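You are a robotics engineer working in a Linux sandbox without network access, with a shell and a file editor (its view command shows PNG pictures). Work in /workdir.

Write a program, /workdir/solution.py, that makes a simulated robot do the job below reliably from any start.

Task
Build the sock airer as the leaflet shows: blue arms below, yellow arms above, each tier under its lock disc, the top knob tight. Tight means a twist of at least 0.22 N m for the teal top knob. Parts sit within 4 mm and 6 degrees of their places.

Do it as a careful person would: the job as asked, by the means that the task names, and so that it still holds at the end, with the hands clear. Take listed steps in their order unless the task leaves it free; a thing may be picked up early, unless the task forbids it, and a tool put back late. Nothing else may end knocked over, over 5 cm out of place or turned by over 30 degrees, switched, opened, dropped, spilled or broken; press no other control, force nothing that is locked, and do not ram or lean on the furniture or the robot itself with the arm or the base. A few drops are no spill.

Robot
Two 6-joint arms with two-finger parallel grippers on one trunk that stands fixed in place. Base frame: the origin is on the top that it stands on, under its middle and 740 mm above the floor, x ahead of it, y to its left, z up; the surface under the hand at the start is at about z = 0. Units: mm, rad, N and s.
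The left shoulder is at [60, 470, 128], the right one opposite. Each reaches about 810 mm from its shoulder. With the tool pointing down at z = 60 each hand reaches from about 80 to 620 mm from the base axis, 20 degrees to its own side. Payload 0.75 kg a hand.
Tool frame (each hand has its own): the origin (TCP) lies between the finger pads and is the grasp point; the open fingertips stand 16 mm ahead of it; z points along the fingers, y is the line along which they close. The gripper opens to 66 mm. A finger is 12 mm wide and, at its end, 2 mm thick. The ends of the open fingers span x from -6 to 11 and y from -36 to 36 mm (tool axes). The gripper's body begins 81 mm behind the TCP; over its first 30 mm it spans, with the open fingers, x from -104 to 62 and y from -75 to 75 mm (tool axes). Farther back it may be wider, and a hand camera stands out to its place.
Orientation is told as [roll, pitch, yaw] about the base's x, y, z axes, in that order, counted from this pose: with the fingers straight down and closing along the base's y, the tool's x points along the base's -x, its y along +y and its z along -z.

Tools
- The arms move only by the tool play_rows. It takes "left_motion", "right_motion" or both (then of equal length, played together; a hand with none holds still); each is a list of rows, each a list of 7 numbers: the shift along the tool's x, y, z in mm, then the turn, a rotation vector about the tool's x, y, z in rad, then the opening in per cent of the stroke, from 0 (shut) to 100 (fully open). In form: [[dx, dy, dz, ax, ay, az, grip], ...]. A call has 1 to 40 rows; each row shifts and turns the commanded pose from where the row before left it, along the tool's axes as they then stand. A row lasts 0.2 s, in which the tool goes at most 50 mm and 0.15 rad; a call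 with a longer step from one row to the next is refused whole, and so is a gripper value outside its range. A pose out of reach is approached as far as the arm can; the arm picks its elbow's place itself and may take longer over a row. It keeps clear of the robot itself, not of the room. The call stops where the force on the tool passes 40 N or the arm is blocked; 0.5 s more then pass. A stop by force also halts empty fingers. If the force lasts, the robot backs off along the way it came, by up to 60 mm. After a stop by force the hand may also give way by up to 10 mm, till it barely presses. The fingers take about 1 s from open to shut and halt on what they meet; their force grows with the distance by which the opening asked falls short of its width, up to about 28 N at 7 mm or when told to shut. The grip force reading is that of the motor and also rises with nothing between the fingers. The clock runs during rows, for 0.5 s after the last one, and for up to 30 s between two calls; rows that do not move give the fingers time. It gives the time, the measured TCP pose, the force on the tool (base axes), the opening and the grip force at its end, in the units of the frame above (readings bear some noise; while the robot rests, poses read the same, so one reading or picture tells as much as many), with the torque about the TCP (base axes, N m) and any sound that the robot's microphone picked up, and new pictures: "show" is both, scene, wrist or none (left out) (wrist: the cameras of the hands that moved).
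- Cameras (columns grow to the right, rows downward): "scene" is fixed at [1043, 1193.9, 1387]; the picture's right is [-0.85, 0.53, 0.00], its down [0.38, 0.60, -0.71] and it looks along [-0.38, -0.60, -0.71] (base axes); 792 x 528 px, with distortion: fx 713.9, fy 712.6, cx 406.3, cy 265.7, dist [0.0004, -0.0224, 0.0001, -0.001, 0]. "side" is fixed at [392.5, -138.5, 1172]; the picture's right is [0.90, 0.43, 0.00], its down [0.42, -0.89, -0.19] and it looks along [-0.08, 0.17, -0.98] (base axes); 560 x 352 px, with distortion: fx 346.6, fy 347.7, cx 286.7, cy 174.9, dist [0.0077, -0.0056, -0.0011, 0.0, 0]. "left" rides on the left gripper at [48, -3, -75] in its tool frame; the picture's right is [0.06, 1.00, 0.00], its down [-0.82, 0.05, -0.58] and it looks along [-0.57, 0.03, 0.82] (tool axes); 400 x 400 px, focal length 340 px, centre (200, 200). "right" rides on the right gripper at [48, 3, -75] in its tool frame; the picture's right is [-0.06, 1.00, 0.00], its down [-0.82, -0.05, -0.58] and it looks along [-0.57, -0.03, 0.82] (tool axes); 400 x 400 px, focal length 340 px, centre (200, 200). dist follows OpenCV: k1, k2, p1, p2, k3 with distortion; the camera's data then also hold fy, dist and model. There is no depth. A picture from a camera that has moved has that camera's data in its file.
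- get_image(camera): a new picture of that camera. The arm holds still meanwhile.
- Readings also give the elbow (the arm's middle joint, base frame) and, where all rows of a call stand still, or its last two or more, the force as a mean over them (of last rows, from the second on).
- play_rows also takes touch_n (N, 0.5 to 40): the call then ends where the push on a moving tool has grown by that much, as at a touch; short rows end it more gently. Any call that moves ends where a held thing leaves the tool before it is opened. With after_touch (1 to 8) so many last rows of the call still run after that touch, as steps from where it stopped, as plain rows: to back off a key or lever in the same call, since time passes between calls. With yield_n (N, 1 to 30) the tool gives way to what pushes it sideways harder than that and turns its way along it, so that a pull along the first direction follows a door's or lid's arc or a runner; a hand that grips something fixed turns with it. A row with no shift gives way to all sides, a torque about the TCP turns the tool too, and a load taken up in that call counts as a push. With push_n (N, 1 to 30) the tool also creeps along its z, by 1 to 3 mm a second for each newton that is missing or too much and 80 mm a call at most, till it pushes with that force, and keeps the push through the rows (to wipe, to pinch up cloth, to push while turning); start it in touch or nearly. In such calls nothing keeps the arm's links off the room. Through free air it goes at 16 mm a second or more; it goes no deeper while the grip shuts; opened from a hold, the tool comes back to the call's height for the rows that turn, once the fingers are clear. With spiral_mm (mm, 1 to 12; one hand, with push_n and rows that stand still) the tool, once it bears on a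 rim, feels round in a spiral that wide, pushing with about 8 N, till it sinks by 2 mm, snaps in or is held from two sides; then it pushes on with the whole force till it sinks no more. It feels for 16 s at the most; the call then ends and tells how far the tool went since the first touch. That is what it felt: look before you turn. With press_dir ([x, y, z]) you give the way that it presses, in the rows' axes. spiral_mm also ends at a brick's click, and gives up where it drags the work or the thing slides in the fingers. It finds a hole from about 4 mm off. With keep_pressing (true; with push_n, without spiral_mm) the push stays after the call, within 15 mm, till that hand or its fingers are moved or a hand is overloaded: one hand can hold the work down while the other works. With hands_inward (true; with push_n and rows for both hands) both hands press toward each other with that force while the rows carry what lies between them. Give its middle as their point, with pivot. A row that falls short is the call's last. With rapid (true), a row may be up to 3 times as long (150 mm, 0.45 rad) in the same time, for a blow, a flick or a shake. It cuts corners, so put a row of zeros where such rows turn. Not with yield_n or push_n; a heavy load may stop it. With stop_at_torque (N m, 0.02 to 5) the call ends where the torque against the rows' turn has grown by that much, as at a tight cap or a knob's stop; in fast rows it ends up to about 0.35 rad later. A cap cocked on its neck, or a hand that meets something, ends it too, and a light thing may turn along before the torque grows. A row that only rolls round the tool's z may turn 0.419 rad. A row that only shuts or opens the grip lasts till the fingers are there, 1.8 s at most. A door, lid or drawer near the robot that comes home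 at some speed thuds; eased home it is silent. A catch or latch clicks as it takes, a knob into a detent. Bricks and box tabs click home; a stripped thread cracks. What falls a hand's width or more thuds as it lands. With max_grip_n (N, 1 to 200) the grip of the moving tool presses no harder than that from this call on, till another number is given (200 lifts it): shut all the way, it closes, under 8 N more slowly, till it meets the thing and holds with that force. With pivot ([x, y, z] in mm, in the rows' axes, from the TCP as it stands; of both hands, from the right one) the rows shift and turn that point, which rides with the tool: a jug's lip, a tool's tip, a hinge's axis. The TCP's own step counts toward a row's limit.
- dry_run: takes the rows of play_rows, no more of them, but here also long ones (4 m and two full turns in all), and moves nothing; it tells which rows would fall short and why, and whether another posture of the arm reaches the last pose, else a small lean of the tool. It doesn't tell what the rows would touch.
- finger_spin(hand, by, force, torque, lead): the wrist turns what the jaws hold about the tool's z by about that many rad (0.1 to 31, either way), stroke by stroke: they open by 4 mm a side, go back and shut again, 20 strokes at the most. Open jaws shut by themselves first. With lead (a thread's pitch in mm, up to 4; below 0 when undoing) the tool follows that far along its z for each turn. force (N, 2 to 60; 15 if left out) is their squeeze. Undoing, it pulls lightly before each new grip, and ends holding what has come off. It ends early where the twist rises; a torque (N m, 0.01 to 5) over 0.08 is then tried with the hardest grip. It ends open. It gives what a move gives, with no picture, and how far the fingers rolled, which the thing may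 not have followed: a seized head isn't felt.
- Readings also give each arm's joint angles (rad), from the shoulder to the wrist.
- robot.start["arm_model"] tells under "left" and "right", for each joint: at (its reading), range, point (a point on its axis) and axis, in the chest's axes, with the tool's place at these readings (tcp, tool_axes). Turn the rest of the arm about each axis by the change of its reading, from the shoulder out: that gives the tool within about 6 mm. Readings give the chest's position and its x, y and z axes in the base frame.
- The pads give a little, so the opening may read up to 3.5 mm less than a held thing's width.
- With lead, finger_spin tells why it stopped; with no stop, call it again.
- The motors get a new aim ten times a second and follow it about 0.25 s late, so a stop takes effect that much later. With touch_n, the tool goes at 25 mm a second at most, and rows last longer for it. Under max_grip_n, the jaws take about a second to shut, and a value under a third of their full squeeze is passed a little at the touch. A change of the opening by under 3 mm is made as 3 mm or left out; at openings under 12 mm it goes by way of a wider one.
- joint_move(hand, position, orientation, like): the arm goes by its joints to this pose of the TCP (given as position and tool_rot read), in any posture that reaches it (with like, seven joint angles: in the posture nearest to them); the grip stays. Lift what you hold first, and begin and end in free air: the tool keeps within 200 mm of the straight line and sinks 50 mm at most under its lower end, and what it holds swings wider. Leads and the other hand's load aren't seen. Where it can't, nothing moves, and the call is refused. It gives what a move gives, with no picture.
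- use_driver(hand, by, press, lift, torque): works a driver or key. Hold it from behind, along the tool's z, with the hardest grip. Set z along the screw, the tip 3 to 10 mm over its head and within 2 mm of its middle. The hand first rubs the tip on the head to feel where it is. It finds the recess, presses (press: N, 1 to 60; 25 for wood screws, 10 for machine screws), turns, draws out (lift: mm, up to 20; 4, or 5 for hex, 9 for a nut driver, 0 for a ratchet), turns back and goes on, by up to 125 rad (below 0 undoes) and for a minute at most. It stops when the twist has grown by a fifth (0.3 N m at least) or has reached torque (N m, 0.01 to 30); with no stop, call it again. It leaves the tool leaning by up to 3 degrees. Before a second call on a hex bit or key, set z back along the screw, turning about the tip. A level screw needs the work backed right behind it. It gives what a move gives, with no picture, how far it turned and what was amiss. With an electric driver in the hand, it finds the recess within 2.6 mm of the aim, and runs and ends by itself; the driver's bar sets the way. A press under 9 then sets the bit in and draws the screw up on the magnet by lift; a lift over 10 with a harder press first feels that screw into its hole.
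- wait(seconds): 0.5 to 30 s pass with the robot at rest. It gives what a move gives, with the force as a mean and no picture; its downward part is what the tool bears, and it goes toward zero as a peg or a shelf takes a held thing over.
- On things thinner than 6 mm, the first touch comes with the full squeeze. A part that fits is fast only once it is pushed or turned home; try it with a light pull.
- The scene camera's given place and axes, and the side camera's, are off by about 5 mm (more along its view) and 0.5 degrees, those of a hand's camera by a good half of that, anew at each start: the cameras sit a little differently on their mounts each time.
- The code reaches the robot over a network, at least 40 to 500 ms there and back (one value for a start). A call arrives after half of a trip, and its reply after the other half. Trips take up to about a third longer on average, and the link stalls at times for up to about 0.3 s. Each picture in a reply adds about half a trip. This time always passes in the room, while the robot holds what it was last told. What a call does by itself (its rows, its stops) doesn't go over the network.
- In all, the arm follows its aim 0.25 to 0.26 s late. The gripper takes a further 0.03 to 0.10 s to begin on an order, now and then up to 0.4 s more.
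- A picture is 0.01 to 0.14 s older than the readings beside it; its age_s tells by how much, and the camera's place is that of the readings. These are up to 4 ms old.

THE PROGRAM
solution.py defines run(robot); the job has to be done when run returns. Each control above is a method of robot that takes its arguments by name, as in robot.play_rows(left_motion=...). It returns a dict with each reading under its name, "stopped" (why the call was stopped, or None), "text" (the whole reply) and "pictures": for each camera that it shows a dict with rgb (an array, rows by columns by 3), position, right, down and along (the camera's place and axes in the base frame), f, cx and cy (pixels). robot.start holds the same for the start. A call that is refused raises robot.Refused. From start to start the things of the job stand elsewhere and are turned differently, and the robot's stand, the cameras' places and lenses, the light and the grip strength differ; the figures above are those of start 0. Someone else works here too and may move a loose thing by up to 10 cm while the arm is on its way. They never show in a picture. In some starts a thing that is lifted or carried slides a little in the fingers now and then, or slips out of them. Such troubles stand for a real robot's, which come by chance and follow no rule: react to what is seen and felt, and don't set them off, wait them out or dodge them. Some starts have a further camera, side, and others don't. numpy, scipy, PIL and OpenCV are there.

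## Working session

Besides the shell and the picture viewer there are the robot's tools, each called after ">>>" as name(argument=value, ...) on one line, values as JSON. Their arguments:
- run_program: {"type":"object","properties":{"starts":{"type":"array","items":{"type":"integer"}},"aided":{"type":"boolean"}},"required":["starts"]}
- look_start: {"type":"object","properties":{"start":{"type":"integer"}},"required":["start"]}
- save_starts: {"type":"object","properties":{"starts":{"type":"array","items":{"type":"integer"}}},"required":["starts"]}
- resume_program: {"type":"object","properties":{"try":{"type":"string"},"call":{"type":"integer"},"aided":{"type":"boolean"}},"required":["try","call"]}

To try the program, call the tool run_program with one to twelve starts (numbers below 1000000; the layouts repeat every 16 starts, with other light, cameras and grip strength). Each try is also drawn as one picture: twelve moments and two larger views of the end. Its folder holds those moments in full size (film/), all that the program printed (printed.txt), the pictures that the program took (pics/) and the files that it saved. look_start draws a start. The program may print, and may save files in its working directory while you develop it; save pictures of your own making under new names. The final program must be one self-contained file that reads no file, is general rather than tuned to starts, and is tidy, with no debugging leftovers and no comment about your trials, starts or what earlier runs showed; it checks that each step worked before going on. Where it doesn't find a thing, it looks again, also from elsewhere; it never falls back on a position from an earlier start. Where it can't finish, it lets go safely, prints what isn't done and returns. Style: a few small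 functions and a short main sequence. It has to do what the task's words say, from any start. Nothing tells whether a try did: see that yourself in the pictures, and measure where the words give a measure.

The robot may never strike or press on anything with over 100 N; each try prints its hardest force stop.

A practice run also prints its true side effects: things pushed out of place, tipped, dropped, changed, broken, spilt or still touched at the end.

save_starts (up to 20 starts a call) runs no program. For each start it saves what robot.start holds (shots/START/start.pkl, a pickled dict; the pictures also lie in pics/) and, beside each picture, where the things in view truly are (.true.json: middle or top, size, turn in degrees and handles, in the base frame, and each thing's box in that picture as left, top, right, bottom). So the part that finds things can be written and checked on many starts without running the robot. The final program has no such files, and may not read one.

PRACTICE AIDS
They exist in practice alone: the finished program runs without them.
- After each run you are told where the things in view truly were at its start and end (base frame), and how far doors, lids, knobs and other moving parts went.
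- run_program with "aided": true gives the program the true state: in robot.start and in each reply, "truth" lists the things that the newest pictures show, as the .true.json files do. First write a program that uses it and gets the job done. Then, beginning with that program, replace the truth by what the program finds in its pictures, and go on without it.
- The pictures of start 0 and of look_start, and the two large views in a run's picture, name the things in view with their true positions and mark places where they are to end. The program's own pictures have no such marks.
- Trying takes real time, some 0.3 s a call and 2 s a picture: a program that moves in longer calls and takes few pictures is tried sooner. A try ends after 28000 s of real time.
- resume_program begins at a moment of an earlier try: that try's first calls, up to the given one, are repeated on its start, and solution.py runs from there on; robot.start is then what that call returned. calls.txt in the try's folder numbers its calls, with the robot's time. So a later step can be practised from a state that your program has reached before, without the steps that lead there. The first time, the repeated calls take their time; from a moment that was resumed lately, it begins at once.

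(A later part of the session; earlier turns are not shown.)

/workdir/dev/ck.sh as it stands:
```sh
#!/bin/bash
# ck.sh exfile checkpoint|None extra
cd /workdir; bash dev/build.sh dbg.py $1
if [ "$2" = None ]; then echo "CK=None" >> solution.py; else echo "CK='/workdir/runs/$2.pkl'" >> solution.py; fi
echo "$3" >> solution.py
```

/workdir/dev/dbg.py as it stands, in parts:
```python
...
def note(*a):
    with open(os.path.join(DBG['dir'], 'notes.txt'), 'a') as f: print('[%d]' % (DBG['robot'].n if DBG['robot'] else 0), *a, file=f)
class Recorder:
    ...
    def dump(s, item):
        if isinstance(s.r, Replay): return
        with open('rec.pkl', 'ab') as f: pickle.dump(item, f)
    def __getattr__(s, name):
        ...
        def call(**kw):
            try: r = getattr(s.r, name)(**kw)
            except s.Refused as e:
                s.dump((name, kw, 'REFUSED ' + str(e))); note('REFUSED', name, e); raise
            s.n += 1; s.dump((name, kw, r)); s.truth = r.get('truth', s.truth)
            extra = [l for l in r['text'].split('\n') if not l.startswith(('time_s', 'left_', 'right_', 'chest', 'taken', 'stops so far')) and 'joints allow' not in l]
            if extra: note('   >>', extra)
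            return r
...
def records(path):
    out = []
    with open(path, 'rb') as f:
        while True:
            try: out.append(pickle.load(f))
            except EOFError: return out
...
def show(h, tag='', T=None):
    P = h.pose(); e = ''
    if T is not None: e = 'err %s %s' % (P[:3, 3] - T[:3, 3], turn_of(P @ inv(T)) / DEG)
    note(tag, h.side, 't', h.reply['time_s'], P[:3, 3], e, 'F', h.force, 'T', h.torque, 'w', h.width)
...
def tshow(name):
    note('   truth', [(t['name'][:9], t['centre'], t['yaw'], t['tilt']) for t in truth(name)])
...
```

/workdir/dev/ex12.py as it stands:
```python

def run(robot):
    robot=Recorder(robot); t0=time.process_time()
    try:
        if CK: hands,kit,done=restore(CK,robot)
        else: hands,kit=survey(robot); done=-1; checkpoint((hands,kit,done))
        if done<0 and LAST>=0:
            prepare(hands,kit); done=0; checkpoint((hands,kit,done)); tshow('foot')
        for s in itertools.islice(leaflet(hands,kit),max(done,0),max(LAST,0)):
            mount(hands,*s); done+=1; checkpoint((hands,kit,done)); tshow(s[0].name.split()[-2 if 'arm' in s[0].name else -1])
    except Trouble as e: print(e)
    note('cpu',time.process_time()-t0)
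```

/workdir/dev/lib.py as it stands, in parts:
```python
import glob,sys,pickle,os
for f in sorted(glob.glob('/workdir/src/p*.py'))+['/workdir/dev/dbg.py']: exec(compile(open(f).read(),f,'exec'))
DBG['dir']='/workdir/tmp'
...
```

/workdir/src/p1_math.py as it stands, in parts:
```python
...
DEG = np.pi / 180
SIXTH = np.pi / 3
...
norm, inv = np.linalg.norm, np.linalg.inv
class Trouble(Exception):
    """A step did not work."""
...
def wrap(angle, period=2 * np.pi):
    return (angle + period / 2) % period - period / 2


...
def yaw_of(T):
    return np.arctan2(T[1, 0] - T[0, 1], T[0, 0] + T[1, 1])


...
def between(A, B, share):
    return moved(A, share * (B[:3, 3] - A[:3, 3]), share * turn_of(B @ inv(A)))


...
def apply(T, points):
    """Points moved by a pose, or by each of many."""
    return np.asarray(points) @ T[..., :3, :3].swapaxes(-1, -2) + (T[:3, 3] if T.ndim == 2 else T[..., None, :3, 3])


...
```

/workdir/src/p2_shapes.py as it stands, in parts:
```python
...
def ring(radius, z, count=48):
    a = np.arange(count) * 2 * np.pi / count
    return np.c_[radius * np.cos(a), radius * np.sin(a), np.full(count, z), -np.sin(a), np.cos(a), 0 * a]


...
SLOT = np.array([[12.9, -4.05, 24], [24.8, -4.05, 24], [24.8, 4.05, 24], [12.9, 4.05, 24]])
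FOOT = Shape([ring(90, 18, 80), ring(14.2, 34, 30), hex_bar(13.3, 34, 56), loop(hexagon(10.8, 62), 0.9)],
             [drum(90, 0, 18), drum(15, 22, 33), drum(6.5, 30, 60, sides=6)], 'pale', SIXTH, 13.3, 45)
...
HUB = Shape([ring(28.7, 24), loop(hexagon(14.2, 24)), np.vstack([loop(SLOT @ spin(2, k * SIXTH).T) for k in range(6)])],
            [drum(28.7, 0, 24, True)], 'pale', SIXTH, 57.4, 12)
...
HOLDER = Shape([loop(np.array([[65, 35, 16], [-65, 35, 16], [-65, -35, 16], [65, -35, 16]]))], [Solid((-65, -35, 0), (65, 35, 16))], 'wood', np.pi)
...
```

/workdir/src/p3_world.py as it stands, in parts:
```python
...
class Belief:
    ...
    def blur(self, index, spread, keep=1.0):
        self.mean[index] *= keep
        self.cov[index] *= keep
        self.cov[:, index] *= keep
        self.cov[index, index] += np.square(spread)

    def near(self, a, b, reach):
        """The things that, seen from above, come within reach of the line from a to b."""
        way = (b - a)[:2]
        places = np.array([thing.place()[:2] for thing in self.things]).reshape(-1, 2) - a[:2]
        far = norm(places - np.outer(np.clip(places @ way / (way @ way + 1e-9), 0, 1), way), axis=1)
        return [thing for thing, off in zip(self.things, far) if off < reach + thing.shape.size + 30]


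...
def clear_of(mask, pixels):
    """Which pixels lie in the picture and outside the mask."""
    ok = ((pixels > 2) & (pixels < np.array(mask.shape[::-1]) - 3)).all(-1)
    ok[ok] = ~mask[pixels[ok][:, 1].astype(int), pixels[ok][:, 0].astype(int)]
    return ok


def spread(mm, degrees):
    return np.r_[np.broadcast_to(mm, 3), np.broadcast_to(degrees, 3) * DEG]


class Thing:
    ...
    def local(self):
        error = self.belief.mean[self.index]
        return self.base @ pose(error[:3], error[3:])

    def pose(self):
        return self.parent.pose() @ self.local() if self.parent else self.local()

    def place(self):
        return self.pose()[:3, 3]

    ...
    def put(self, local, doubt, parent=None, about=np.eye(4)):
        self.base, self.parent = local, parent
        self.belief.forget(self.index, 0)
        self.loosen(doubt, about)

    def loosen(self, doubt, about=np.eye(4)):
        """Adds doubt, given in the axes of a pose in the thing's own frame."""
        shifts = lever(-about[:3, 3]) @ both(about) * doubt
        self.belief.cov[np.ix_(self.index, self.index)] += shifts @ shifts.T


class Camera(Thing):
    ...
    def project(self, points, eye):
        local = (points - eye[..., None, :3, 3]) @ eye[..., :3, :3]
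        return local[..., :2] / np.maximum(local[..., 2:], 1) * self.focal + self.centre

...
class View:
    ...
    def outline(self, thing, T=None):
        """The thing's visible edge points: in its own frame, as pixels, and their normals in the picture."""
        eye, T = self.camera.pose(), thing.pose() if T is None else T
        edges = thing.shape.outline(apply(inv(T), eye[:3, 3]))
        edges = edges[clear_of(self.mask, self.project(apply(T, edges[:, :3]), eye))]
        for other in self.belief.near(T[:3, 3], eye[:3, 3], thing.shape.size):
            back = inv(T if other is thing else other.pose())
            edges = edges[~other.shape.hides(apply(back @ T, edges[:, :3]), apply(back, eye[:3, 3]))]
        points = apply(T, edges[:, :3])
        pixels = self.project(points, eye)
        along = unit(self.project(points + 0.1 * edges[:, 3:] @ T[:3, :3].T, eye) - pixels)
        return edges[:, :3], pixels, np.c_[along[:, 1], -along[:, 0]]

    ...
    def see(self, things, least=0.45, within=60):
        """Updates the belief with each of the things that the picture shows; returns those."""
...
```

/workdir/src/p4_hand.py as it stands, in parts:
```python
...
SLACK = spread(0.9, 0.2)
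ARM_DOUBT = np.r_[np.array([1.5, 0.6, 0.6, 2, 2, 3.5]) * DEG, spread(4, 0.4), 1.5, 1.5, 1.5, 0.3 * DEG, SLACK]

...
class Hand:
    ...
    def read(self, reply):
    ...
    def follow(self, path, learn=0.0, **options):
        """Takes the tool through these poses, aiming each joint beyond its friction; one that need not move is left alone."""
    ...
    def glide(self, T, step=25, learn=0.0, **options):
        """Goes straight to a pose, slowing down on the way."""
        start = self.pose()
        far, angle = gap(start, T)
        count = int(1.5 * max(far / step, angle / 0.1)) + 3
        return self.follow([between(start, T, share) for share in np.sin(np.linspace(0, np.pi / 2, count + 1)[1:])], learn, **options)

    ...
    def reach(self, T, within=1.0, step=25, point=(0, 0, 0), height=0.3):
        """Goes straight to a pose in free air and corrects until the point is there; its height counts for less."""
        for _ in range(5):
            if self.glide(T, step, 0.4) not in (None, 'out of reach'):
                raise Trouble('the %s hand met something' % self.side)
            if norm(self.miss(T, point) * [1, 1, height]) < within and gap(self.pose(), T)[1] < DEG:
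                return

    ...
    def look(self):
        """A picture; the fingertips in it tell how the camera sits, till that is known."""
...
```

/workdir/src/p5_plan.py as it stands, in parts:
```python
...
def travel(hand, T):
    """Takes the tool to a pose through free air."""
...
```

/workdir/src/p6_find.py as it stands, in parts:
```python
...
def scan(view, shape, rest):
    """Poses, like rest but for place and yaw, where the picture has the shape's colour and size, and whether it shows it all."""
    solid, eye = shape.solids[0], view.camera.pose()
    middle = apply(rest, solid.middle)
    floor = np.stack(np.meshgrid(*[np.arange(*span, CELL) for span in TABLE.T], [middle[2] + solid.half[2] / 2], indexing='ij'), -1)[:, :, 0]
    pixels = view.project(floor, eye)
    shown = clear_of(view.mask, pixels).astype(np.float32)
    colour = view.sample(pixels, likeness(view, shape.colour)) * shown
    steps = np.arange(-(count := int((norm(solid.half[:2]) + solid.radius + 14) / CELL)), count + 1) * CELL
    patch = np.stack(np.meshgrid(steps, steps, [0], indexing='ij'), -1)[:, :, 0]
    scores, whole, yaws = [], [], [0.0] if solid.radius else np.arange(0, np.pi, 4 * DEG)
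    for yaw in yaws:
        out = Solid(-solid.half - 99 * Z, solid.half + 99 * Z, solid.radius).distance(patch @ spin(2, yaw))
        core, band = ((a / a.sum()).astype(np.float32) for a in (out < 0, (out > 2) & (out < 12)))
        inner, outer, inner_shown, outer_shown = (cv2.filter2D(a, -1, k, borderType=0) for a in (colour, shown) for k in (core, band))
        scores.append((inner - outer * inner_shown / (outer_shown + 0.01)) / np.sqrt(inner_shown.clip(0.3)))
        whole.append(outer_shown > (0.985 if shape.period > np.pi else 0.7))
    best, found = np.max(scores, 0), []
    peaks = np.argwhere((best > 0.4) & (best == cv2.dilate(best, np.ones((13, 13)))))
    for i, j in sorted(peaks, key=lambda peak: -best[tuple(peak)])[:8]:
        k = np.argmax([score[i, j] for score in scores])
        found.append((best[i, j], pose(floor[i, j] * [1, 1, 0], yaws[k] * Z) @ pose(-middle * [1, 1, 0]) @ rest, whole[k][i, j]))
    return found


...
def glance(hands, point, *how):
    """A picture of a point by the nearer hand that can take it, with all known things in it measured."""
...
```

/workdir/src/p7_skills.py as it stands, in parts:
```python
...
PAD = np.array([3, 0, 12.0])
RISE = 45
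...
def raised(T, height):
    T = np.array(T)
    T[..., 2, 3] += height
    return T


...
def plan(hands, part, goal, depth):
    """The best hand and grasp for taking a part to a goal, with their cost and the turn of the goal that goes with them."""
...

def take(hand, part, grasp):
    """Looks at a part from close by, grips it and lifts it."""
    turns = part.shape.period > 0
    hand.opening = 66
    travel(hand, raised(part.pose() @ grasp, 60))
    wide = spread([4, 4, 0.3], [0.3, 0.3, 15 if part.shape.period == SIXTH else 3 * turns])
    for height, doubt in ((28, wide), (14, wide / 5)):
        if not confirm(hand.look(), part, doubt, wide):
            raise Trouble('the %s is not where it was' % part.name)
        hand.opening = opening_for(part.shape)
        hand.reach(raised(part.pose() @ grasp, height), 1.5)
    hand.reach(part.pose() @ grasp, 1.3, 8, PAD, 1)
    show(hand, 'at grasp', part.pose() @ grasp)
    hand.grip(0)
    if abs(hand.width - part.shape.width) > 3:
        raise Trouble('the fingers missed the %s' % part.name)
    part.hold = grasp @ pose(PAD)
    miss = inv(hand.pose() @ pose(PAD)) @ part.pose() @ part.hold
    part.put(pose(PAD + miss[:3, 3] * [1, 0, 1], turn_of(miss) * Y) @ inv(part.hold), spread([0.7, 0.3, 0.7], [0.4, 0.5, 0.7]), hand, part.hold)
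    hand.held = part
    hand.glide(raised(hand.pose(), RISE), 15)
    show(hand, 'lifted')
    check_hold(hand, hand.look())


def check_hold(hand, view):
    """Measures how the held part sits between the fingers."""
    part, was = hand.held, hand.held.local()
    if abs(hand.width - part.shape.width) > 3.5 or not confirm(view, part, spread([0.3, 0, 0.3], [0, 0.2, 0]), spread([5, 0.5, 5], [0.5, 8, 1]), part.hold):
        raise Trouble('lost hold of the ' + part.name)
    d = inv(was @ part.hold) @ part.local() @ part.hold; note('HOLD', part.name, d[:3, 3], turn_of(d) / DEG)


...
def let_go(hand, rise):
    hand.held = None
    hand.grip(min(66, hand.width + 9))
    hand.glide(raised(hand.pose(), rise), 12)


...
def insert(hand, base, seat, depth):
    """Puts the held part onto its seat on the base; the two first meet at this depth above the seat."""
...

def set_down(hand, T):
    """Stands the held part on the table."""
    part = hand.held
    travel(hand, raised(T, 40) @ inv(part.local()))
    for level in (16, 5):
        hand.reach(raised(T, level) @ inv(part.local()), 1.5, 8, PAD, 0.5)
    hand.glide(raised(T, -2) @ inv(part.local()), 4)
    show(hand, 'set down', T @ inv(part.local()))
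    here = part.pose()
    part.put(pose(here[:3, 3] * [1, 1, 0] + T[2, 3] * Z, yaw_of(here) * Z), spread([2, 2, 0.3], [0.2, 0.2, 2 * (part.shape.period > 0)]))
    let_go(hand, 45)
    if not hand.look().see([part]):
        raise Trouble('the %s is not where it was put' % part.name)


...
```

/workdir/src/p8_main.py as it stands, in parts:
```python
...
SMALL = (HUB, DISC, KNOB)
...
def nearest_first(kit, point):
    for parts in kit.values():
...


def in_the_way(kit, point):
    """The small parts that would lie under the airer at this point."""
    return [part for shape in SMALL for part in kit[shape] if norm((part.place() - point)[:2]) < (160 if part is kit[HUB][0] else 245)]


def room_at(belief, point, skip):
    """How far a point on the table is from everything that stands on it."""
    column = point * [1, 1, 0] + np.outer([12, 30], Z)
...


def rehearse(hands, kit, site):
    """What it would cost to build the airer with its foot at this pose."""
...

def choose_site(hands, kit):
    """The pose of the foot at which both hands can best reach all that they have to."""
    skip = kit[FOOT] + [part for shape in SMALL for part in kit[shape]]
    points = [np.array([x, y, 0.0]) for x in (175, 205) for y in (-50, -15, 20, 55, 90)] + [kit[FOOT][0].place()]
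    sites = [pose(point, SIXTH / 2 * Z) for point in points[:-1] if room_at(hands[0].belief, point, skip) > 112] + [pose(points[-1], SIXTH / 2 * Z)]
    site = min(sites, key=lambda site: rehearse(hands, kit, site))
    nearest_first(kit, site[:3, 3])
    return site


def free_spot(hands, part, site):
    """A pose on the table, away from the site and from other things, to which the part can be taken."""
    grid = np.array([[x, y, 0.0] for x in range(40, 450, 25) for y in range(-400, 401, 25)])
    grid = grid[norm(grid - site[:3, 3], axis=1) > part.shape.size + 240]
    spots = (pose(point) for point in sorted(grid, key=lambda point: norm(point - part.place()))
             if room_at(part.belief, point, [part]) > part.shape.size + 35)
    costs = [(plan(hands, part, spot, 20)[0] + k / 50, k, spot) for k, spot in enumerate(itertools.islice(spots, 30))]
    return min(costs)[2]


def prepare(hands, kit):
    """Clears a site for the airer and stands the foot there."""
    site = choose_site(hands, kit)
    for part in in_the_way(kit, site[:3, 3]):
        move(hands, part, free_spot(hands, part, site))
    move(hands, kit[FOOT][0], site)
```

View /workdir/tmp/a.png

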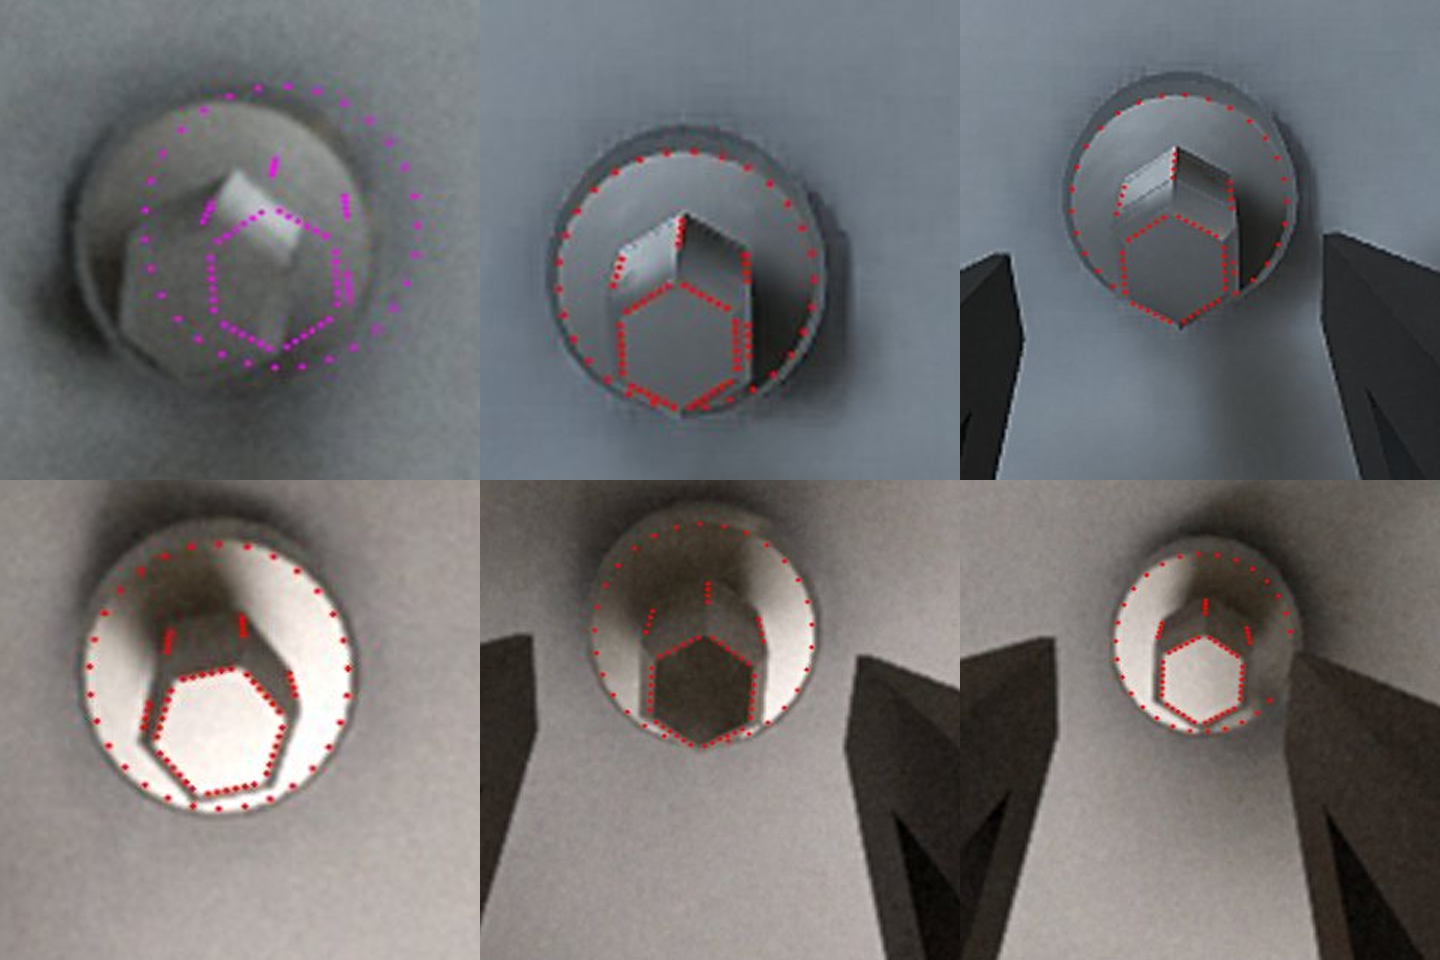

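```bash
cd /workdir && python3 - <<'E'
def sub(f,a,b):
    s=open(f).read(); assert a in s,(f,a); open(f,'w').write(s.replace(a,b))
sub('src/p3_world.py',"""        edges = edges[clear_of(self.mask, self.project(apply(T, edges[:, :3]), eye))]
""","""        pixels = self.project(apply(T, edges[:, :3]), eye)
        edges, pixels = edges[shown := clear_of(self.mask, pixels)], pixels[shown]
""")
sub('src/p3_world.py',"""        edges, pixels = edges[shown := clear_of(self.mask, pixels)], pixels[shown]
""","""        edges = edges[clear_of(self.mask, pixels)]
""")
sub('src/p3_world.py',"""        pixels = self.project(apply(T, edges[:, :3]), eye)
        edges = edges[clear_of(self.mask, pixels)]
""","""        edges = edges[clear_of(self.mask, self.project(apply(T, edges[:, :3]), eye))]
""")
sub('src/p3_world.py',"""        points = apply(T, edges[:, :3])
        pixels = self.project(points, eye)
        along =""","""        edges = edges[np.unique(self.project(apply(T, edges[:, :3]), eye) // 2.5 @ [1, 1000], return_index=True)[1]]
        points = apply(T, edges[:, :3])
        pixels = self.project(points, eye)
        along =""")
sub('src/p2_shapes.py',"ring(90, 18, 80), ring(14.2, 34, 30)","ring(90, 18, 160), ring(14.2, 34, 48)")
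sub('src/p4_hand.py',"np.array([1.5, 0.6, 0.6, 2, 2, 3.5])","np.array([1.5, 0.6, 0.6, 3, 2.2, 3.5])")
f='src/p7_skills.py'
sub(f,'''def take(hand, part, grasp):
    """Looks at a part from close by, grips it and lifts it."""''','''def grab(hand, part, grasp):
    """Looks at a part from close by and grips it."""''')
sub(f,'''    hand.held = part
    hand.glide(raised(hand.pose(), RISE), 15)
    show(hand, 'lifted')
    check_hold(hand, hand.look())
''','''    hand.held = part


def lift(hand):
    hand.glide(raised(hand.pose(), RISE), 15)
    show(hand, 'lifted')
    check_hold(hand, hand.look())
''')
s=open(f).read()
a=s.index("def set_down(")
s=s[:a]+'''def leave(hand, height):
    """Lets go of a part that stands on the table, or this much above it."""
    part, here = hand.held, hand.held.pose()
    part.put(pose((*here[:2, 3], height), yaw_of(here) * Z), spread([2, 2, 0.3], [0.2, 0.2, 5 * (part.shape.period > 0)]))
    let_go(hand, RISE)
    hand.look().see([part])


def set_down(hand, T):
    back = inv(hand.held.local())
    travel(hand, raised(T, 40) @ back)
    for level in (16, 5):
        hand.reach(raised(T, level) @ back, 1.5, 8, PAD, 0.5)
    hand.glide(raised(T, -2) @ back, 4)
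    show(hand, 'set down', T @ back)
    leave(hand, T[2, 3])


def pick(hands, part, goal, depth):
    """Grips the part so that it can go to the goal; returns the hand and the turn of the goal that suits it."""
    cost, hand, grasp, turn = plan(hands, part, goal, depth)
    note('PLAN', part.name, hand.side, cost, grasp[:3, 3], np.arccos(-grasp[2, 2]) / DEG, grasp[:3, 0])
    if np.isinf(cost):
        raise Trouble('no way to move the ' + part.name)
    grab(hand, part, grasp)
    return hand, turn


def move(hands, part, goal):
    hand, turn = pick(hands, part, goal, 20)
    lift(hand)
    set_down(hand, goal @ turn)


def slide(hands, part, goal):
    """Slides a part that is too heavy to carry over the table, bearing a little of its weight."""
    hand, _ = pick(hands, part, goal, 20)
    here = part.pose()
    goal = pose(goal[:3, 3], (yaw_of(here) + wrap(yaw_of(goal) - yaw_of(here), part.shape.period)) * Z)
    start, end = (raised(T, 5) @ inv(part.local()) for T in (here, goal))
    for poses in ([start], [between(start, end, share) for share in np.linspace(0, 1.1, 24)]):
        hand.follow(poses)
        show(hand, 'slid', poses[-1])
    hand.glide(raised(hand.pose(), -1))
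    show(hand, 'eased')
    leave(hand, 0)


def mount(hands, part, base, seat, depth):
    hand, turn = pick(hands, part, base.pose() @ seat, depth)
    lift(hand)
    insert(hand, base, seat @ turn, depth)
'''
open(f,'w').write(s)
open('src/p6_find.py','a').write('''

def inspect(hands, part):
    """Measures a part, and its turn, from close by; the shiny ones show well only from some sides."""
    for attempt in range(8):
        part.loosen(spread([2, 2, 0.1], [0.1, 0.1, 15 * (part.shape.period == SIXTH)]))
        glance(hands, part.place() + part.shape.top * Z, 135, (20 + 15 * (attempt % 2)) * DEG, 2.4 * attempt if attempt else None)
        if part.score[0] > 0.72 - 0.03 * attempt:
            return
    raise Trouble('cannot see the %s well' % part.name)
''')
f='src/p8_main.py'
s=open(f).read()
a=s.index("def choose_site("); b=s.index("def free_spot(")
s=s[:a]+'''def choose_site(hands, kit):
    """The pose of the foot at which both hands can best reach all that they have to."""
    here, skip = kit[FOOT][0].pose(), kit[FOOT] + [part for shape in SMALL for part in kit[shape]]
    points = [np.array([x, y, 0.0]) for x in (175, 205) for y in (-40, -10, 20, 50, 80)]
    sites = [here] + [pose(point, SIXTH / 2 * Z) for point in points if room_at(hands[0].belief, point, skip) > 115]
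    site = min(sites, key=lambda site: rehearse(hands, kit, site) + 1.5 * (site is not here))
    nearest_first(kit, site[:3, 3])
    return site


'''+s[b:]
a=s.index("def prepare(")
s=s[:a]+'''def prepare(hands, kit):
    """Clears a site for the airer and stands the foot there."""
    foot = kit[FOOT][0]
    inspect(hands, foot)
    site = choose_site(hands, kit)
    for part in in_the_way(kit, site[:3, 3]):
        move(hands, part, free_spot(hands, part, site))
    for _ in range(3):
        note('FOOT', foot.place(), yaw_of(foot.pose()) / DEG, site[:3, 3], yaw_of(site) / DEG); tshow('foot')
        if norm(foot.place() - site[:3, 3]) > 12 or abs(wrap(yaw_of(foot.pose()) - yaw_of(site), SIXTH)) > 6 * DEG:
            slide(hands, foot, site)
            inspect(hands, foot)
'''
s=s.replace('''    return [part for shape in SMALL for part in kit[shape] if norm((part.place() - point)[:2]) < (160 if part is kit[HUB][0] else 245)]''',
'''    swept = kit[FOOT][0].belief.near(kit[FOOT][0].place(), point, 70)
    return [part for shape in SMALL for part in kit[shape] if norm((part.place() - point)[:2]) < (160 if part is kit[HUB][0] else 245)
            or part in swept and norm(part.place() - point) < norm(part.place() - kit[FOOT][0].place()) + 20]''')
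open(f,'w').write(s)
# log jumps of true things
sub('dev/dbg.py',"""            s.n += 1; s.dump((name, kw, r)); s.truth = r.get('truth', s.truth)
""","""            s.n += 1; s.dump((name, kw, r)); s.truth = r.get('truth', s.truth)
""")
E
python3 - <<'E'
exec(open('/workdir/dev/lib.py').read())
L=records('/workdir/runs/019_start15/rec.pkl')
for i in (0,1,5,6,7,65,66,67): print(i,L[i][0],len(L[i][2].get('truth',[])) if 'truth' in L[i][2] else None)
print(L[6][2]['truth'][:2]); print(len(L))
for i in (66,300,698):
    print([t['name'][-8:] for t in L[i][2].get('truth',[])])
E
time python3 dev/resurvey.py runs/019_start7; grep -o "foot([0-9.,]*" tmp/notes.txt | head -20 | tr '\n' ' '
```

```text
0 start 16
1 joint_move 16
5 play_rows 16
6 get_image 16
7 play_rows 16
65 get_image 16
66 play_rows 16
67 play_rows 16
[{'name': 'airer foot', 'centre': [184.0, 75.0, 31.0], 'size': [180.0, 180.0, 62.0], 'yaw': 93.0, 'tilt': 0, 'foot_top_z': [0.0, 62.0]}, {'name': 'teal drip dish', 'centre': [62.0, -250.0, 15.0], 'size': [200.0, 200.0, 30.0], 'yaw': 86.0, 'tilt': 0, 'foot_top_z': [0.0, 30.0]}]
700
['rer foot', 'rip dish', 'rer pole', 'hite hub', 'blue arm', 'blue arm', 'blue arm', 'blue arm', 'blue arm', 'blue arm', 'ock disc', 'rer pole', 'hite hub', 'llow arm', 'llow arm', 'llow arm']
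['rer foot', 'rip dish', 'rer pole', 'hite hub', 'blue arm', 'blue arm', 'blue arm', 'blue arm', 'blue arm', 'blue arm', 'ock disc', 'rer pole', 'hite hub', 'llow arm', 'llow arm', 'llow arm']
['rer foot', 'rip dish', 'rer pole', 'hite hub', 'blue arm', 'blue arm', 'blue arm', 'blue arm', 'blue arm', 'blue arm', 'ock disc', 'rer pole', 'hite hub', 'llow arm', 'llow arm', 'llow arm']
runs/019_start7 views 20 missing [] off [-7.05 11.39] res [2.29 1.8  1.73 1.61 1.5 ] 0.9
     [-1.72 -0.59  0.09  5.55  0.62  2.73] [-6.76  7.37 -0.27]
     [ 1.54  0.06 -0.18 -3.77  0.42 -1.03] [-1.07 12.35  3.95]
foot(0.74,211,5.4 foot(0.58,172,8.7 foot(0.99,38,7.4 foot(0.90,44,3.9 foot(0.55,218,5.2 foot(0.64,151,4.6 foot(0.99,36,8.5 foot(0.76,104,9.0 foot(0.99,20,3.2 foot(0.69,128,2.7 
real	1m55.272s
user	2m12.184s
sys	0m1.776s
```

```bash
cd /workdir && sed -i 's/spread(4, 0.4), 1.5/spread(1.5, 0.4), 1.5/' src/p4_hand.py && OMP_NUM_THREADS=1 python3 -m cProfile -o tmp/prof dev/resurvey.py runs/019_start7 && python3 -c "
import pstats; pstats.Stats('/workdir/tmp/prof').sort_stats('cumtime').print_stats(28)" | cut -c1-150 | tail -34
```

```text
runs/019_start7 views 20 missing [] off [-3.45  3.21] res [6.34 4.95 4.67 4.44 4.22] 3.9
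     [-1.59  0.12  1.01  4.91 -0.12  2.93] [-0.37 -1.26  0.26]
     [ 1.01  0.78 -0.11 -2.69  0.16 -1.76] [0.38 2.2  0.28]
   Ordered by: cumulative time
   List reduced from 2477 to 28 due to restriction <28>

   ncalls  tottime  percall  cumtime  percall filename:lineno(function)
    422/1    0.006    0.000   99.778   99.778 {built-in method builtins.exec}
        1    0.003    0.003   99.778   99.778 dev/resurvey.py:1(<module>)
        1    0.004    0.004   99.175   99.175 dev/resurvey.py:3(resurvey)
       20    0.115    0.006   88.055    4.403 /workdir/src/p6_find.py:82(discover)
       66    1.174    0.018   70.392    1.067 /workdir/src/p6_find.py:25(scan)
     9570    0.041    0.000   64.749    0.007 /workdir/src/p6_find.py:39(<genexpr>)
     7656   64.709    0.008   64.709    0.008 {filter2D}
       91    0.008    0.000   28.149    0.309 /workdir/dev/dbg.py:50(see)
       91    0.076    0.001   24.499    0.269 /workdir/src/p3_world.py:229(see)
      508    2.004    0.004   18.859    0.037 /workdir/src/p3_world.py:179(fit)
     4548    0.419    0.000   10.496    0.002 /workdir/src/p3_world.py:123(outline)
     5080    0.681    0.000    8.901    0.002 /workdir/src/p3_world.py:159(evidence)
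        7    0.001    0.000    5.049    0.721 /workdir/src/p6_find.py:62(poles_seen)
116538/113750    0.099    0.000    4.507    0.000 /workdir/src/p3_world.py:64(pose)
11444/10460    0.174    0.000    4.317    0.000 /workdir/src/p3_world.py:70(slope)
    23352    0.607    0.000    3.914    0.000 /workdir/src/p2_shapes.py:89(hides)
    10896    0.218    0.000    3.804    0.000 /workdir/src/p4_hand.py:82(flex)
       91    0.253    0.003    3.238    0.036 /workdir/dev/dbg.py:44(overlay)
      150    0.692    0.005    3.051    0.020 /workdir/src/p3_world.py:205(guesses)
     5354    0.053    0.000    2.759    0.001 /workdir/src/p4_hand.py:98(slope)
   368158    2.694    0.000    2.694    0.000 {method 'reduce' of 'numpy.ufunc' objects}
    21917    0.104    0.000    2.660    0.000 /workdir/src/p4_hand.py:90(pose)
    58182    1.363    0.000    2.427    0.000 /workdir/src/p2_shapes.py:49(hides)
    38758    0.180    0.000    2.119    0.000 /workdir/src/p1_math.py:71(lever)
   116578    0.329    0.000    1.765    0.000 /workdir/src/p3_world.py:60(local)
     4698    0.029    0.000    1.754    0.000 /workdir/src/p2_shapes.py:82(outline)
```

```bash
cd /workdir && sed -i 's/spread(1.5, 0.4), 1.5/spread(4, 0.4), 1.5/' src/p4_hand.py && python3 - <<'E'
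def sub(f,a,b):
    s=open(f).read(); assert a in s,(f,a); open(f,'w').write(s.replace(a,b))
sub('src/p6_find.py',"""    patch = np.stack(""","""    j, i, wide, high = cv2.boundingRect((cv2.blur(colour, (4, 4)) > 0.5).astype(np.uint8))
    floor, shown, colour = (a[max(0, i - count):i + high + count, max(0, j - count):j + wide + count] for a in (floor, shown, colour))
    patch = np.stack(""")
sub('src/p6_find.py',"np.arange(0, np.pi, 4 * DEG)","np.arange(0, np.pi, (10 if shape is HOLDER else 4) * DEG)")
E
time OMP_NUM_THREADS=1 python3 dev/resurvey.py runs/019_start7 runs/019_start4; bash dev/ck.sh ex12.py None LAST=2
```

```text
runs/019_start7 views 20 missing [] off [-7.05 11.39] res [2.29 1.8  1.73 1.61 1.5 ] 0.9
     [-1.72 -0.59  0.09  5.55  0.62  2.73] [-6.76  7.37 -0.27]
     [ 1.54  0.06 -0.18 -3.77  0.42 -1.03] [-1.07 12.35  3.95]
runs/019_start4 views 20 missing ['dish'] off [-0.55  2.96] res [2.83 2.29 2.14 1.63 1.61] 1.4
     [-0.89 -0.35 -0.13  2.3   0.23  0.28] [0.39 2.99 1.2 ]
     [-0.17  0.35  0.04  0.95  0.31 -1.34] [ 1.48 -1.67  0.35]
real	0m55.974s
user	0m54.094s
sys	0m0.945s
```

>>> run_program(starts=[2,3,4,7,14,12], aided=true)

```text
start 2: the program ran to its end; ended at 453 s after 198 calls; force stops 0; side effects: none; picture: runs/020_start2/film.png
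truly, at the start (base frame, mm): airer foot middle [176.0, 24.0, 31.0], turned 177.0 degrees; teal drip dish middle [81.0, -254.0, 15.0], turned 86.0 degrees; long airer pole middle [79.0, 231.0, 111.0], turned 106.0 degrees; white hub middle [452.0, -123.0, 12.0], turned -20.0 degrees; long blue arm middle [467.0, -346.0, 33.0], turned 82.0 degrees; long blue arm middle [424.0, -340.0, 33.0], turned 82.0 degrees; long blue arm middle [380.0, -335.0, 33.0], turned 82.0 degrees; long blue arm middle [337.0, -329.0, 33.0], turned 82.0 degrees; long blue arm middle [293.0, -323.0, 33.0], turned 82.0 degrees; long blue arm middle [249.0, -317.0, 33.0], turned 82.0 degrees; grey lock disc middle [264.0, -171.0, 5.0], turned 141.0 degrees; short airer pole middle [59.0, 298.0, 88.0], turned 106.0 degrees; white hub middle [490.0, 13.0, 12.0], turned 8.0 degrees; short yellow arm middle [437.0, 361.0, 33.0], turned 117.0 degrees; short yellow arm middle [398.0, 341.0, 33.0], turned 117.0 degrees; short yellow arm middle [358.0, 321.0, 33.0], turned 117.0 degrees
truly, at the end (base frame, mm): airer foot middle [176.0, 56.0, 31.0], turned 154.0 degrees; teal drip dish middle [176.0, 55.0, 37.0], turned -149.0 degrees; long airer pole middle [176.0, 56.0, 129.0], turned 35.0 degrees; white hub middle [452.0, -123.0, 12.0], turned -20.0 degrees; long blue arm middle [467.0, -346.0, 33.0], turned 82.0 degrees; long blue arm middle [424.0, -340.0, 33.0], turned 82.0 degrees; long blue arm middle [380.0, -335.0, 33.0], turned 82.0 degrees; long blue arm middle [337.0, -329.0, 33.0], turned 82.0 degrees; long blue arm middle [293.0, -323.0, 33.0], turned 82.0 degrees; long blue arm middle [249.0, -317.0, 33.0], turned 82.0 degrees; grey lock disc middle [340.0, -171.0, 5.0],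 turned 171.0 degrees; short airer pole middle [59.0, 298.0, 88.0], turned 106.0 degrees; white hub middle [490.0, 13.0, 12.0], turned 8.0 degrees; short yellow arm middle [437.0, 361.0, 33.0], turned 117.0 degrees; short yellow arm middle [398.0, 341.0, 33.0], turned 117.0 degrees; short yellow arm middle [358.0, 321.0, 33.0], turned 117.0 degrees

start 3: the program ran to its end; ended at 349 s after 120 calls; force stops 0; side effects: sa disc1 on the floor; picture: runs/020_start3/film.png
truly, at the start (base frame, mm): airer foot middle [222.0, 1.0, 31.0], turned 180.0 degrees; teal drip dish middle [-1.0, -184.0, 15.0], turned 82.0 degrees; long airer pole middle [-16.0, 110.0, 111.0], turned 75.0 degrees; white hub middle [375.0, -45.0, 12.0], turned 153.0 degrees; long blue arm middle [380.0, -209.0, 33.0], turned 112.0 degrees; long blue arm middle [339.0, -225.0, 33.0], turned 112.0 degrees; long blue arm middle [299.0, -242.0, 33.0], turned 112.0 degrees; long blue arm middle [258.0, -258.0, 33.0], turned 112.0 degrees; long blue arm middle [217.0, -274.0, 33.0], turned 112.0 degrees; long blue arm middle [176.0, -291.0, 33.0], turned 112.0 degrees; grey lock disc middle [365.0, 53.0, 5.0], turned 77.0 degrees; short airer pole middle [2.0, 178.0, 88.0], turned 75.0 degrees; white hub middle [378.0, 150.0, 12.0], turned 62.0 degrees; short yellow arm middle [318.0, 358.0, 33.0], turned 107.0 degrees; short yellow arm middle [276.0, 345.0, 33.0], turned 107.0 degrees; short yellow arm middle [233.0, 333.0, 33.0], turned 107.0 degrees
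truly, at the end (base frame, mm): airer foot middle [222.0, 1.0, 31.0], turned 180.0 degrees; teal drip dish middle [-1.0, -184.0, 15.0], turned 82.0 degrees; long airer pole middle [-16.0, 110.0, 111.0], turned 75.0 degrees; white hub middle [375.0, -45.0, 12.0], turned 153.0 degrees; long blue arm middle [380.0, -209.0, 33.0], turned 112.0 degrees; long blue arm middle [339.0, -225.0, 33.0], turned 112.0 degrees; long blue arm middle [299.0, -242.0, 33.0], turned 112.0 degrees; long blue arm middle [258.0, -258.0, 33.0], turned 112.0 degrees; long blue arm middle [217.0, -274.0, 33.0], turned 112.0 degrees; long blue arm middle [176.0, -291.0, 33.0], turned 112.0 degrees; grey lock disc middle [532.0, 66.0, -735.0], turned 45.0 degrees; short airer pole middle [2.0, 178.0, 88.0], turned 75.0 degrees; white hub middle [378.0, 150.0, 12.0], turned 62.0 degrees; short yellow arm middle [318.0, 358.0, 33.0], turned 107.0 degrees; short yellow arm middle [276.0, 345.0, 33.0], turned 107.0 degrees; short yellow arm middle [233.0, 333.0, 33.0], turned 107.0 degrees
the knob is not where it was

start 4: the program ran to its end; ended at 352 s after 108 calls; force stops 0; side effects: none; picture: runs/020_start4/film.png
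truly, at the start (base frame, mm): airer foot middle [252.0, -30.0, 31.0], turned -97.0 degrees; teal drip dish middle [-34.0, -266.0, 15.0], turned 16.0 degrees; long airer pole middle [-25.0, 230.0, 111.0], turned 56.0 degrees; white hub middle [427.0, -36.0, 12.0], turned 179.0 degrees; long blue arm middle [438.0, -234.0, 33.0], turned 108.0 degrees; long blue arm middle [396.0, -248.0, 33.0], turned 108.0 degrees; long blue arm middle [354.0, -261.0, 33.0], turned 108.0 degrees; long blue arm middle [312.0, -275.0, 33.0], turned 108.0 degrees; long blue arm middle [271.0, -288.0, 33.0], turned 108.0 degrees; long blue arm middle [229.0, -302.0, 33.0], turned 108.0 degrees; grey lock disc middle [248.0, 134.0, 5.0], turned 118.0 degrees; short airer pole middle [15.0, 288.0, 88.0], turned 56.0 degrees; white hub middle [419.0, 151.0, 12.0], turned 116.0 degrees; short yellow arm middle [373.0, 397.0, 33.0], turned 108.0 degrees; short yellow arm middle [331.0, 383.0, 33.0], turned 108.0 degrees; short yellow arm middle [289.0, 369.0, 33.0], turned 108.0 degrees
truly, at the end (base frame, mm): airer foot middle [252.0, -30.0, 31.0], turned -97.0 degrees; teal drip dish middle [-34.0, -266.0, 15.0], turned 16.0 degrees; long airer pole middle [-25.0, 230.0, 111.0], turned 56.0 degrees; white hub middle [427.0, -36.0, 12.0], turned 179.0 degrees; long blue arm middle [438.0, -234.0, 33.0], turned 108.0 degrees; long blue arm middle [396.0, -248.0, 33.0], turned 108.0 degrees; long blue arm middle [354.0, -261.0, 33.0], turned 108.0 degrees; long blue arm middle [312.0, -275.0, 33.0], turned 108.0 degrees; long blue arm middle [271.0, -288.0, 33.0], turned 108.0 degrees; long blue arm middle [229.0, -302.0, 33.0], turned 108.0 degrees; grey lock disc middle [248.0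, 134.0, 5.0], turned 118.0 degrees; short airer pole middle [15.0, 288.0, 88.0], turned 56.0 degrees; white hub middle [419.0, 151.0, 12.0], turned 116.0 degrees; short yellow arm middle [373.0, 397.0, 33.0], turned 108.0 degrees; short yellow arm middle [331.0, 383.0, 33.0], turned 108.0 degrees; short yellow arm middle [289.0, 369.0, 33.0], turned 108.0 degrees
cannot find the dish

start 7: the program ran to its end; ended at 477 s after 200 calls; force stops 0; side effects: none; picture: runs/020_start7/film.png
truly, at the start (base frame, mm): airer foot middle [220.0, 50.0, 31.0], turned 90.0 degrees; teal drip dish middle [49.0, -245.0, 15.0], turned 94.0 degrees; long airer pole middle [107.0, 235.0, 111.0], turned 100.0 degrees; white hub middle [436.0, -52.0, 12.0], turned -97.0 degrees; long blue arm middle [439.0, -248.0, 33.0], turned 88.0 degrees; long blue arm middle [395.0, -247.0, 33.0], turned 88.0 degrees; long blue arm middle [351.0, -245.0, 33.0], turned 88.0 degrees; long blue arm middle [307.0, -244.0, 33.0], turned 88.0 degrees; long blue arm middle [263.0, -242.0, 33.0], turned 88.0 degrees; long blue arm middle [219.0, -241.0, 33.0], turned 88.0 degrees; grey lock disc middle [388.0, 81.0, 5.0], turned -57.0 degrees; short airer pole middle [95.0, 304.0, 88.0], turned 100.0 degrees; white hub middle [354.0, -100.0, 12.0], turned 174.0 degrees; short yellow arm middle [410.0, 329.0, 33.0], turned 66.0 degrees; short yellow arm middle [370.0, 346.0, 33.0], turned 66.0 degrees; short yellow arm middle [329.0, 364.0, 33.0], turned 66.0 degrees
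truly, at the end (base frame, mm): airer foot middle [179.0, 52.0, 31.0], turned 91.0 degrees; teal drip dish middle [179.0, 52.0, 37.0], turned -54.0 degrees; long airer pole middle [179.0, 52.0, 129.0], turned 152.0 degrees; white hub middle [436.0, -52.0, 12.0], turned -97.0 degrees; long blue arm middle [439.0, -248.0, 33.0], turned 88.0 degrees; long blue arm middle [395.0, -247.0, 33.0], turned 88.0 degrees; long blue arm middle [351.0, -245.0, 33.0], turned 88.0 degrees; long blue arm middle [307.0, -244.0, 33.0], turned 88.0 degrees; long blue arm middle [263.0, -242.0, 33.0], turned 88.0 degrees; long blue arm middle [219.0, -241.0, 33.0], turned 88.0 degrees; grey lock disc middle [442.0, 102.0, 5.0], turned 33.0 degrees; short airer pole middle [95.0, 305.0, 88.0], turned 100.0 degrees; white hub middle [354.0, -100.0, 12.0], turned 174.0 degrees; short yellow arm middle [410.0, 329.0, 33.0], turned 66.0 degrees; short yellow arm middle [370.0, 346.0, 33.0], turned 66.0 degrees; short yellow arm middle [329.0, 364.0, 33.0], turned 66.0 degrees

start 14: the program ran to its end; ended at 532 s after 223 calls; force stops 0; side effects: none; picture: runs/020_start14/film.png
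truly, at the start (base frame, mm): airer foot middle [220.0, -50.0, 31.0], turned 90.0 degrees; teal drip dish middle [34.0, -264.0, 15.0], turned -90.0 degrees; long airer pole middle [41.0, 182.0, 111.0], turned 113.0 degrees; white hub middle [367.0, -127.0, 12.0], turned 178.0 degrees; long blue arm middle [435.0, -268.0, 33.0], turned 102.0 degrees; long blue arm middle [392.0, -277.0, 33.0], turned 102.0 degrees; long blue arm middle [349.0, -286.0, 33.0], turned 102.0 degrees; long blue arm middle [306.0, -294.0, 33.0], turned 102.0 degrees; long blue arm middle [263.0, -303.0, 33.0], turned 102.0 degrees; long blue arm middle [220.0, -312.0, 33.0], turned 102.0 degrees; grey lock disc middle [241.0, 100.0, 5.0], turned -126.0 degrees; short airer pole middle [13.0, 246.0, 88.0], turned 113.0 degrees; white hub middle [453.0, 6.0, 12.0], turned -159.0 degrees; short yellow arm middle [348.0, 198.0, 33.0], turned 59.0 degrees; short yellow arm middle [310.0, 221.0, 33.0], turned 59.0 degrees; short yellow arm middle [272.0, 243.0, 33.0], turned 59.0 degrees
truly, at the end (base frame, mm): airer foot middle [186.0, 22.0, 31.0], turned 91.0 degrees; teal drip dish middle [186.0, 23.0, 37.0], turned 120.0 degrees; long airer pole middle [186.0, 22.0, 129.0], turned 31.0 degrees; white hub middle [367.0, -127.0, 12.0], turned 178.0 degrees; long blue arm middle [435.0, -268.0, 33.0], turned 102.0 degrees; long blue arm middle [392.0, -277.0, 33.0], turned 102.0 degrees; long blue arm middle [349.0, -286.0, 33.0], turned 102.0 degrees; long blue arm middle [306.0, -294.0, 33.0], turned 102.0 degrees; long blue arm middle [263.0, -303.0, 33.0], turned 102.0 degrees; long blue arm middle [220.0, -312.0, 33.0], turned 102.0 degrees; grey lock disc middle [337.0, 345.0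, 5.0], turned -141.0 degrees; short airer pole middle [13.0, 246.0, 88.0], turned 113.0 degrees; white hub middle [453.0, 6.0, 12.0], turned -159.0 degrees; short yellow arm middle [348.0, 198.0, 33.0], turned 59.0 degrees; short yellow arm middle [310.0, 221.0, 33.0], turned 59.0 degrees; short yellow arm middle [272.0, 243.0, 33.0], turned 59.0 degrees

start 12: the program ran to its end; ended at 518 s after 197 calls; force stops 0; side effects: none; picture: runs/020_start12/film.png
truly, at the start (base frame, mm): airer foot middle [198.0, -8.0, 31.0], turned 77.0 degrees; teal drip dish middle [23.0, -256.0, 15.0], turned 92.0 degrees; long airer pole middle [106.0, 208.0, 111.0], turned 112.0 degrees; white hub middle [353.0, -86.0, 12.0], turned -86.0 degrees; long blue arm middle [427.0, -307.0, 33.0], turned 86.0 degrees; long blue arm middle [383.0, -304.0, 33.0], turned 86.0 degrees; long blue arm middle [339.0, -301.0, 33.0], turned 86.0 degrees; long blue arm middle [295.0, -298.0, 33.0], turned 86.0 degrees; long blue arm middle [251.0, -295.0, 33.0], turned 86.0 degrees; long blue arm middle [208.0, -292.0, 33.0], turned 86.0 degrees; grey lock disc middle [282.0, 149.0, 5.0], turned -92.0 degrees; short airer pole middle [80.0, 272.0, 88.0], turned 112.0 degrees; white hub middle [401.0, 102.0, 12.0], turned -145.0 degrees; short yellow arm middle [417.0, 259.0, 33.0], turned 86.0 degrees; short yellow arm middle [373.0, 262.0, 33.0], turned 86.0 degrees; short yellow arm middle [329.0, 265.0, 33.0], turned 86.0 degrees
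truly, at the end (base frame, mm): airer foot middle [191.0, 22.0, 31.0], turned 89.0 degrees; teal drip dish middle [191.0, 21.0, 37.0], turned -73.0 degrees; long airer pole middle [191.0, 22.0, 129.0], turned 30.0 degrees; white hub middle [353.0, -86.0, 12.0], turned -86.0 degrees; long blue arm middle [427.0, -307.0, 33.0], turned 86.0 degrees; long blue arm middle [383.0, -304.0, 33.0], turned 86.0 degrees; long blue arm middle [339.0, -301.0, 33.0], turned 86.0 degrees; long blue arm middle [295.0, -298.0, 33.0], turned 86.0 degrees; long blue arm middle [251.0, -295.0, 33.0], turned 86.0 degrees; long blue arm middle [208.0, -292.0, 33.0], turned 86.0 degrees; grey lock disc middle [428.0, 397.0, 5.0], turned -33.0 degrees; short airer pole middle [80.0, 272.0, 88.0], turned 112.0 degrees; white hub middle [450.0, 96.0, 12.0], turned -120.0 degrees; short yellow arm middle [417.0, 259.0, 33.0], turned 86.0 degrees; short yellow arm middle [373.0, 262.0, 33.0], turned 86.0 degrees; short yellow arm middle [329.0, 265.0, 33.0], turned 86.0 degrees
```

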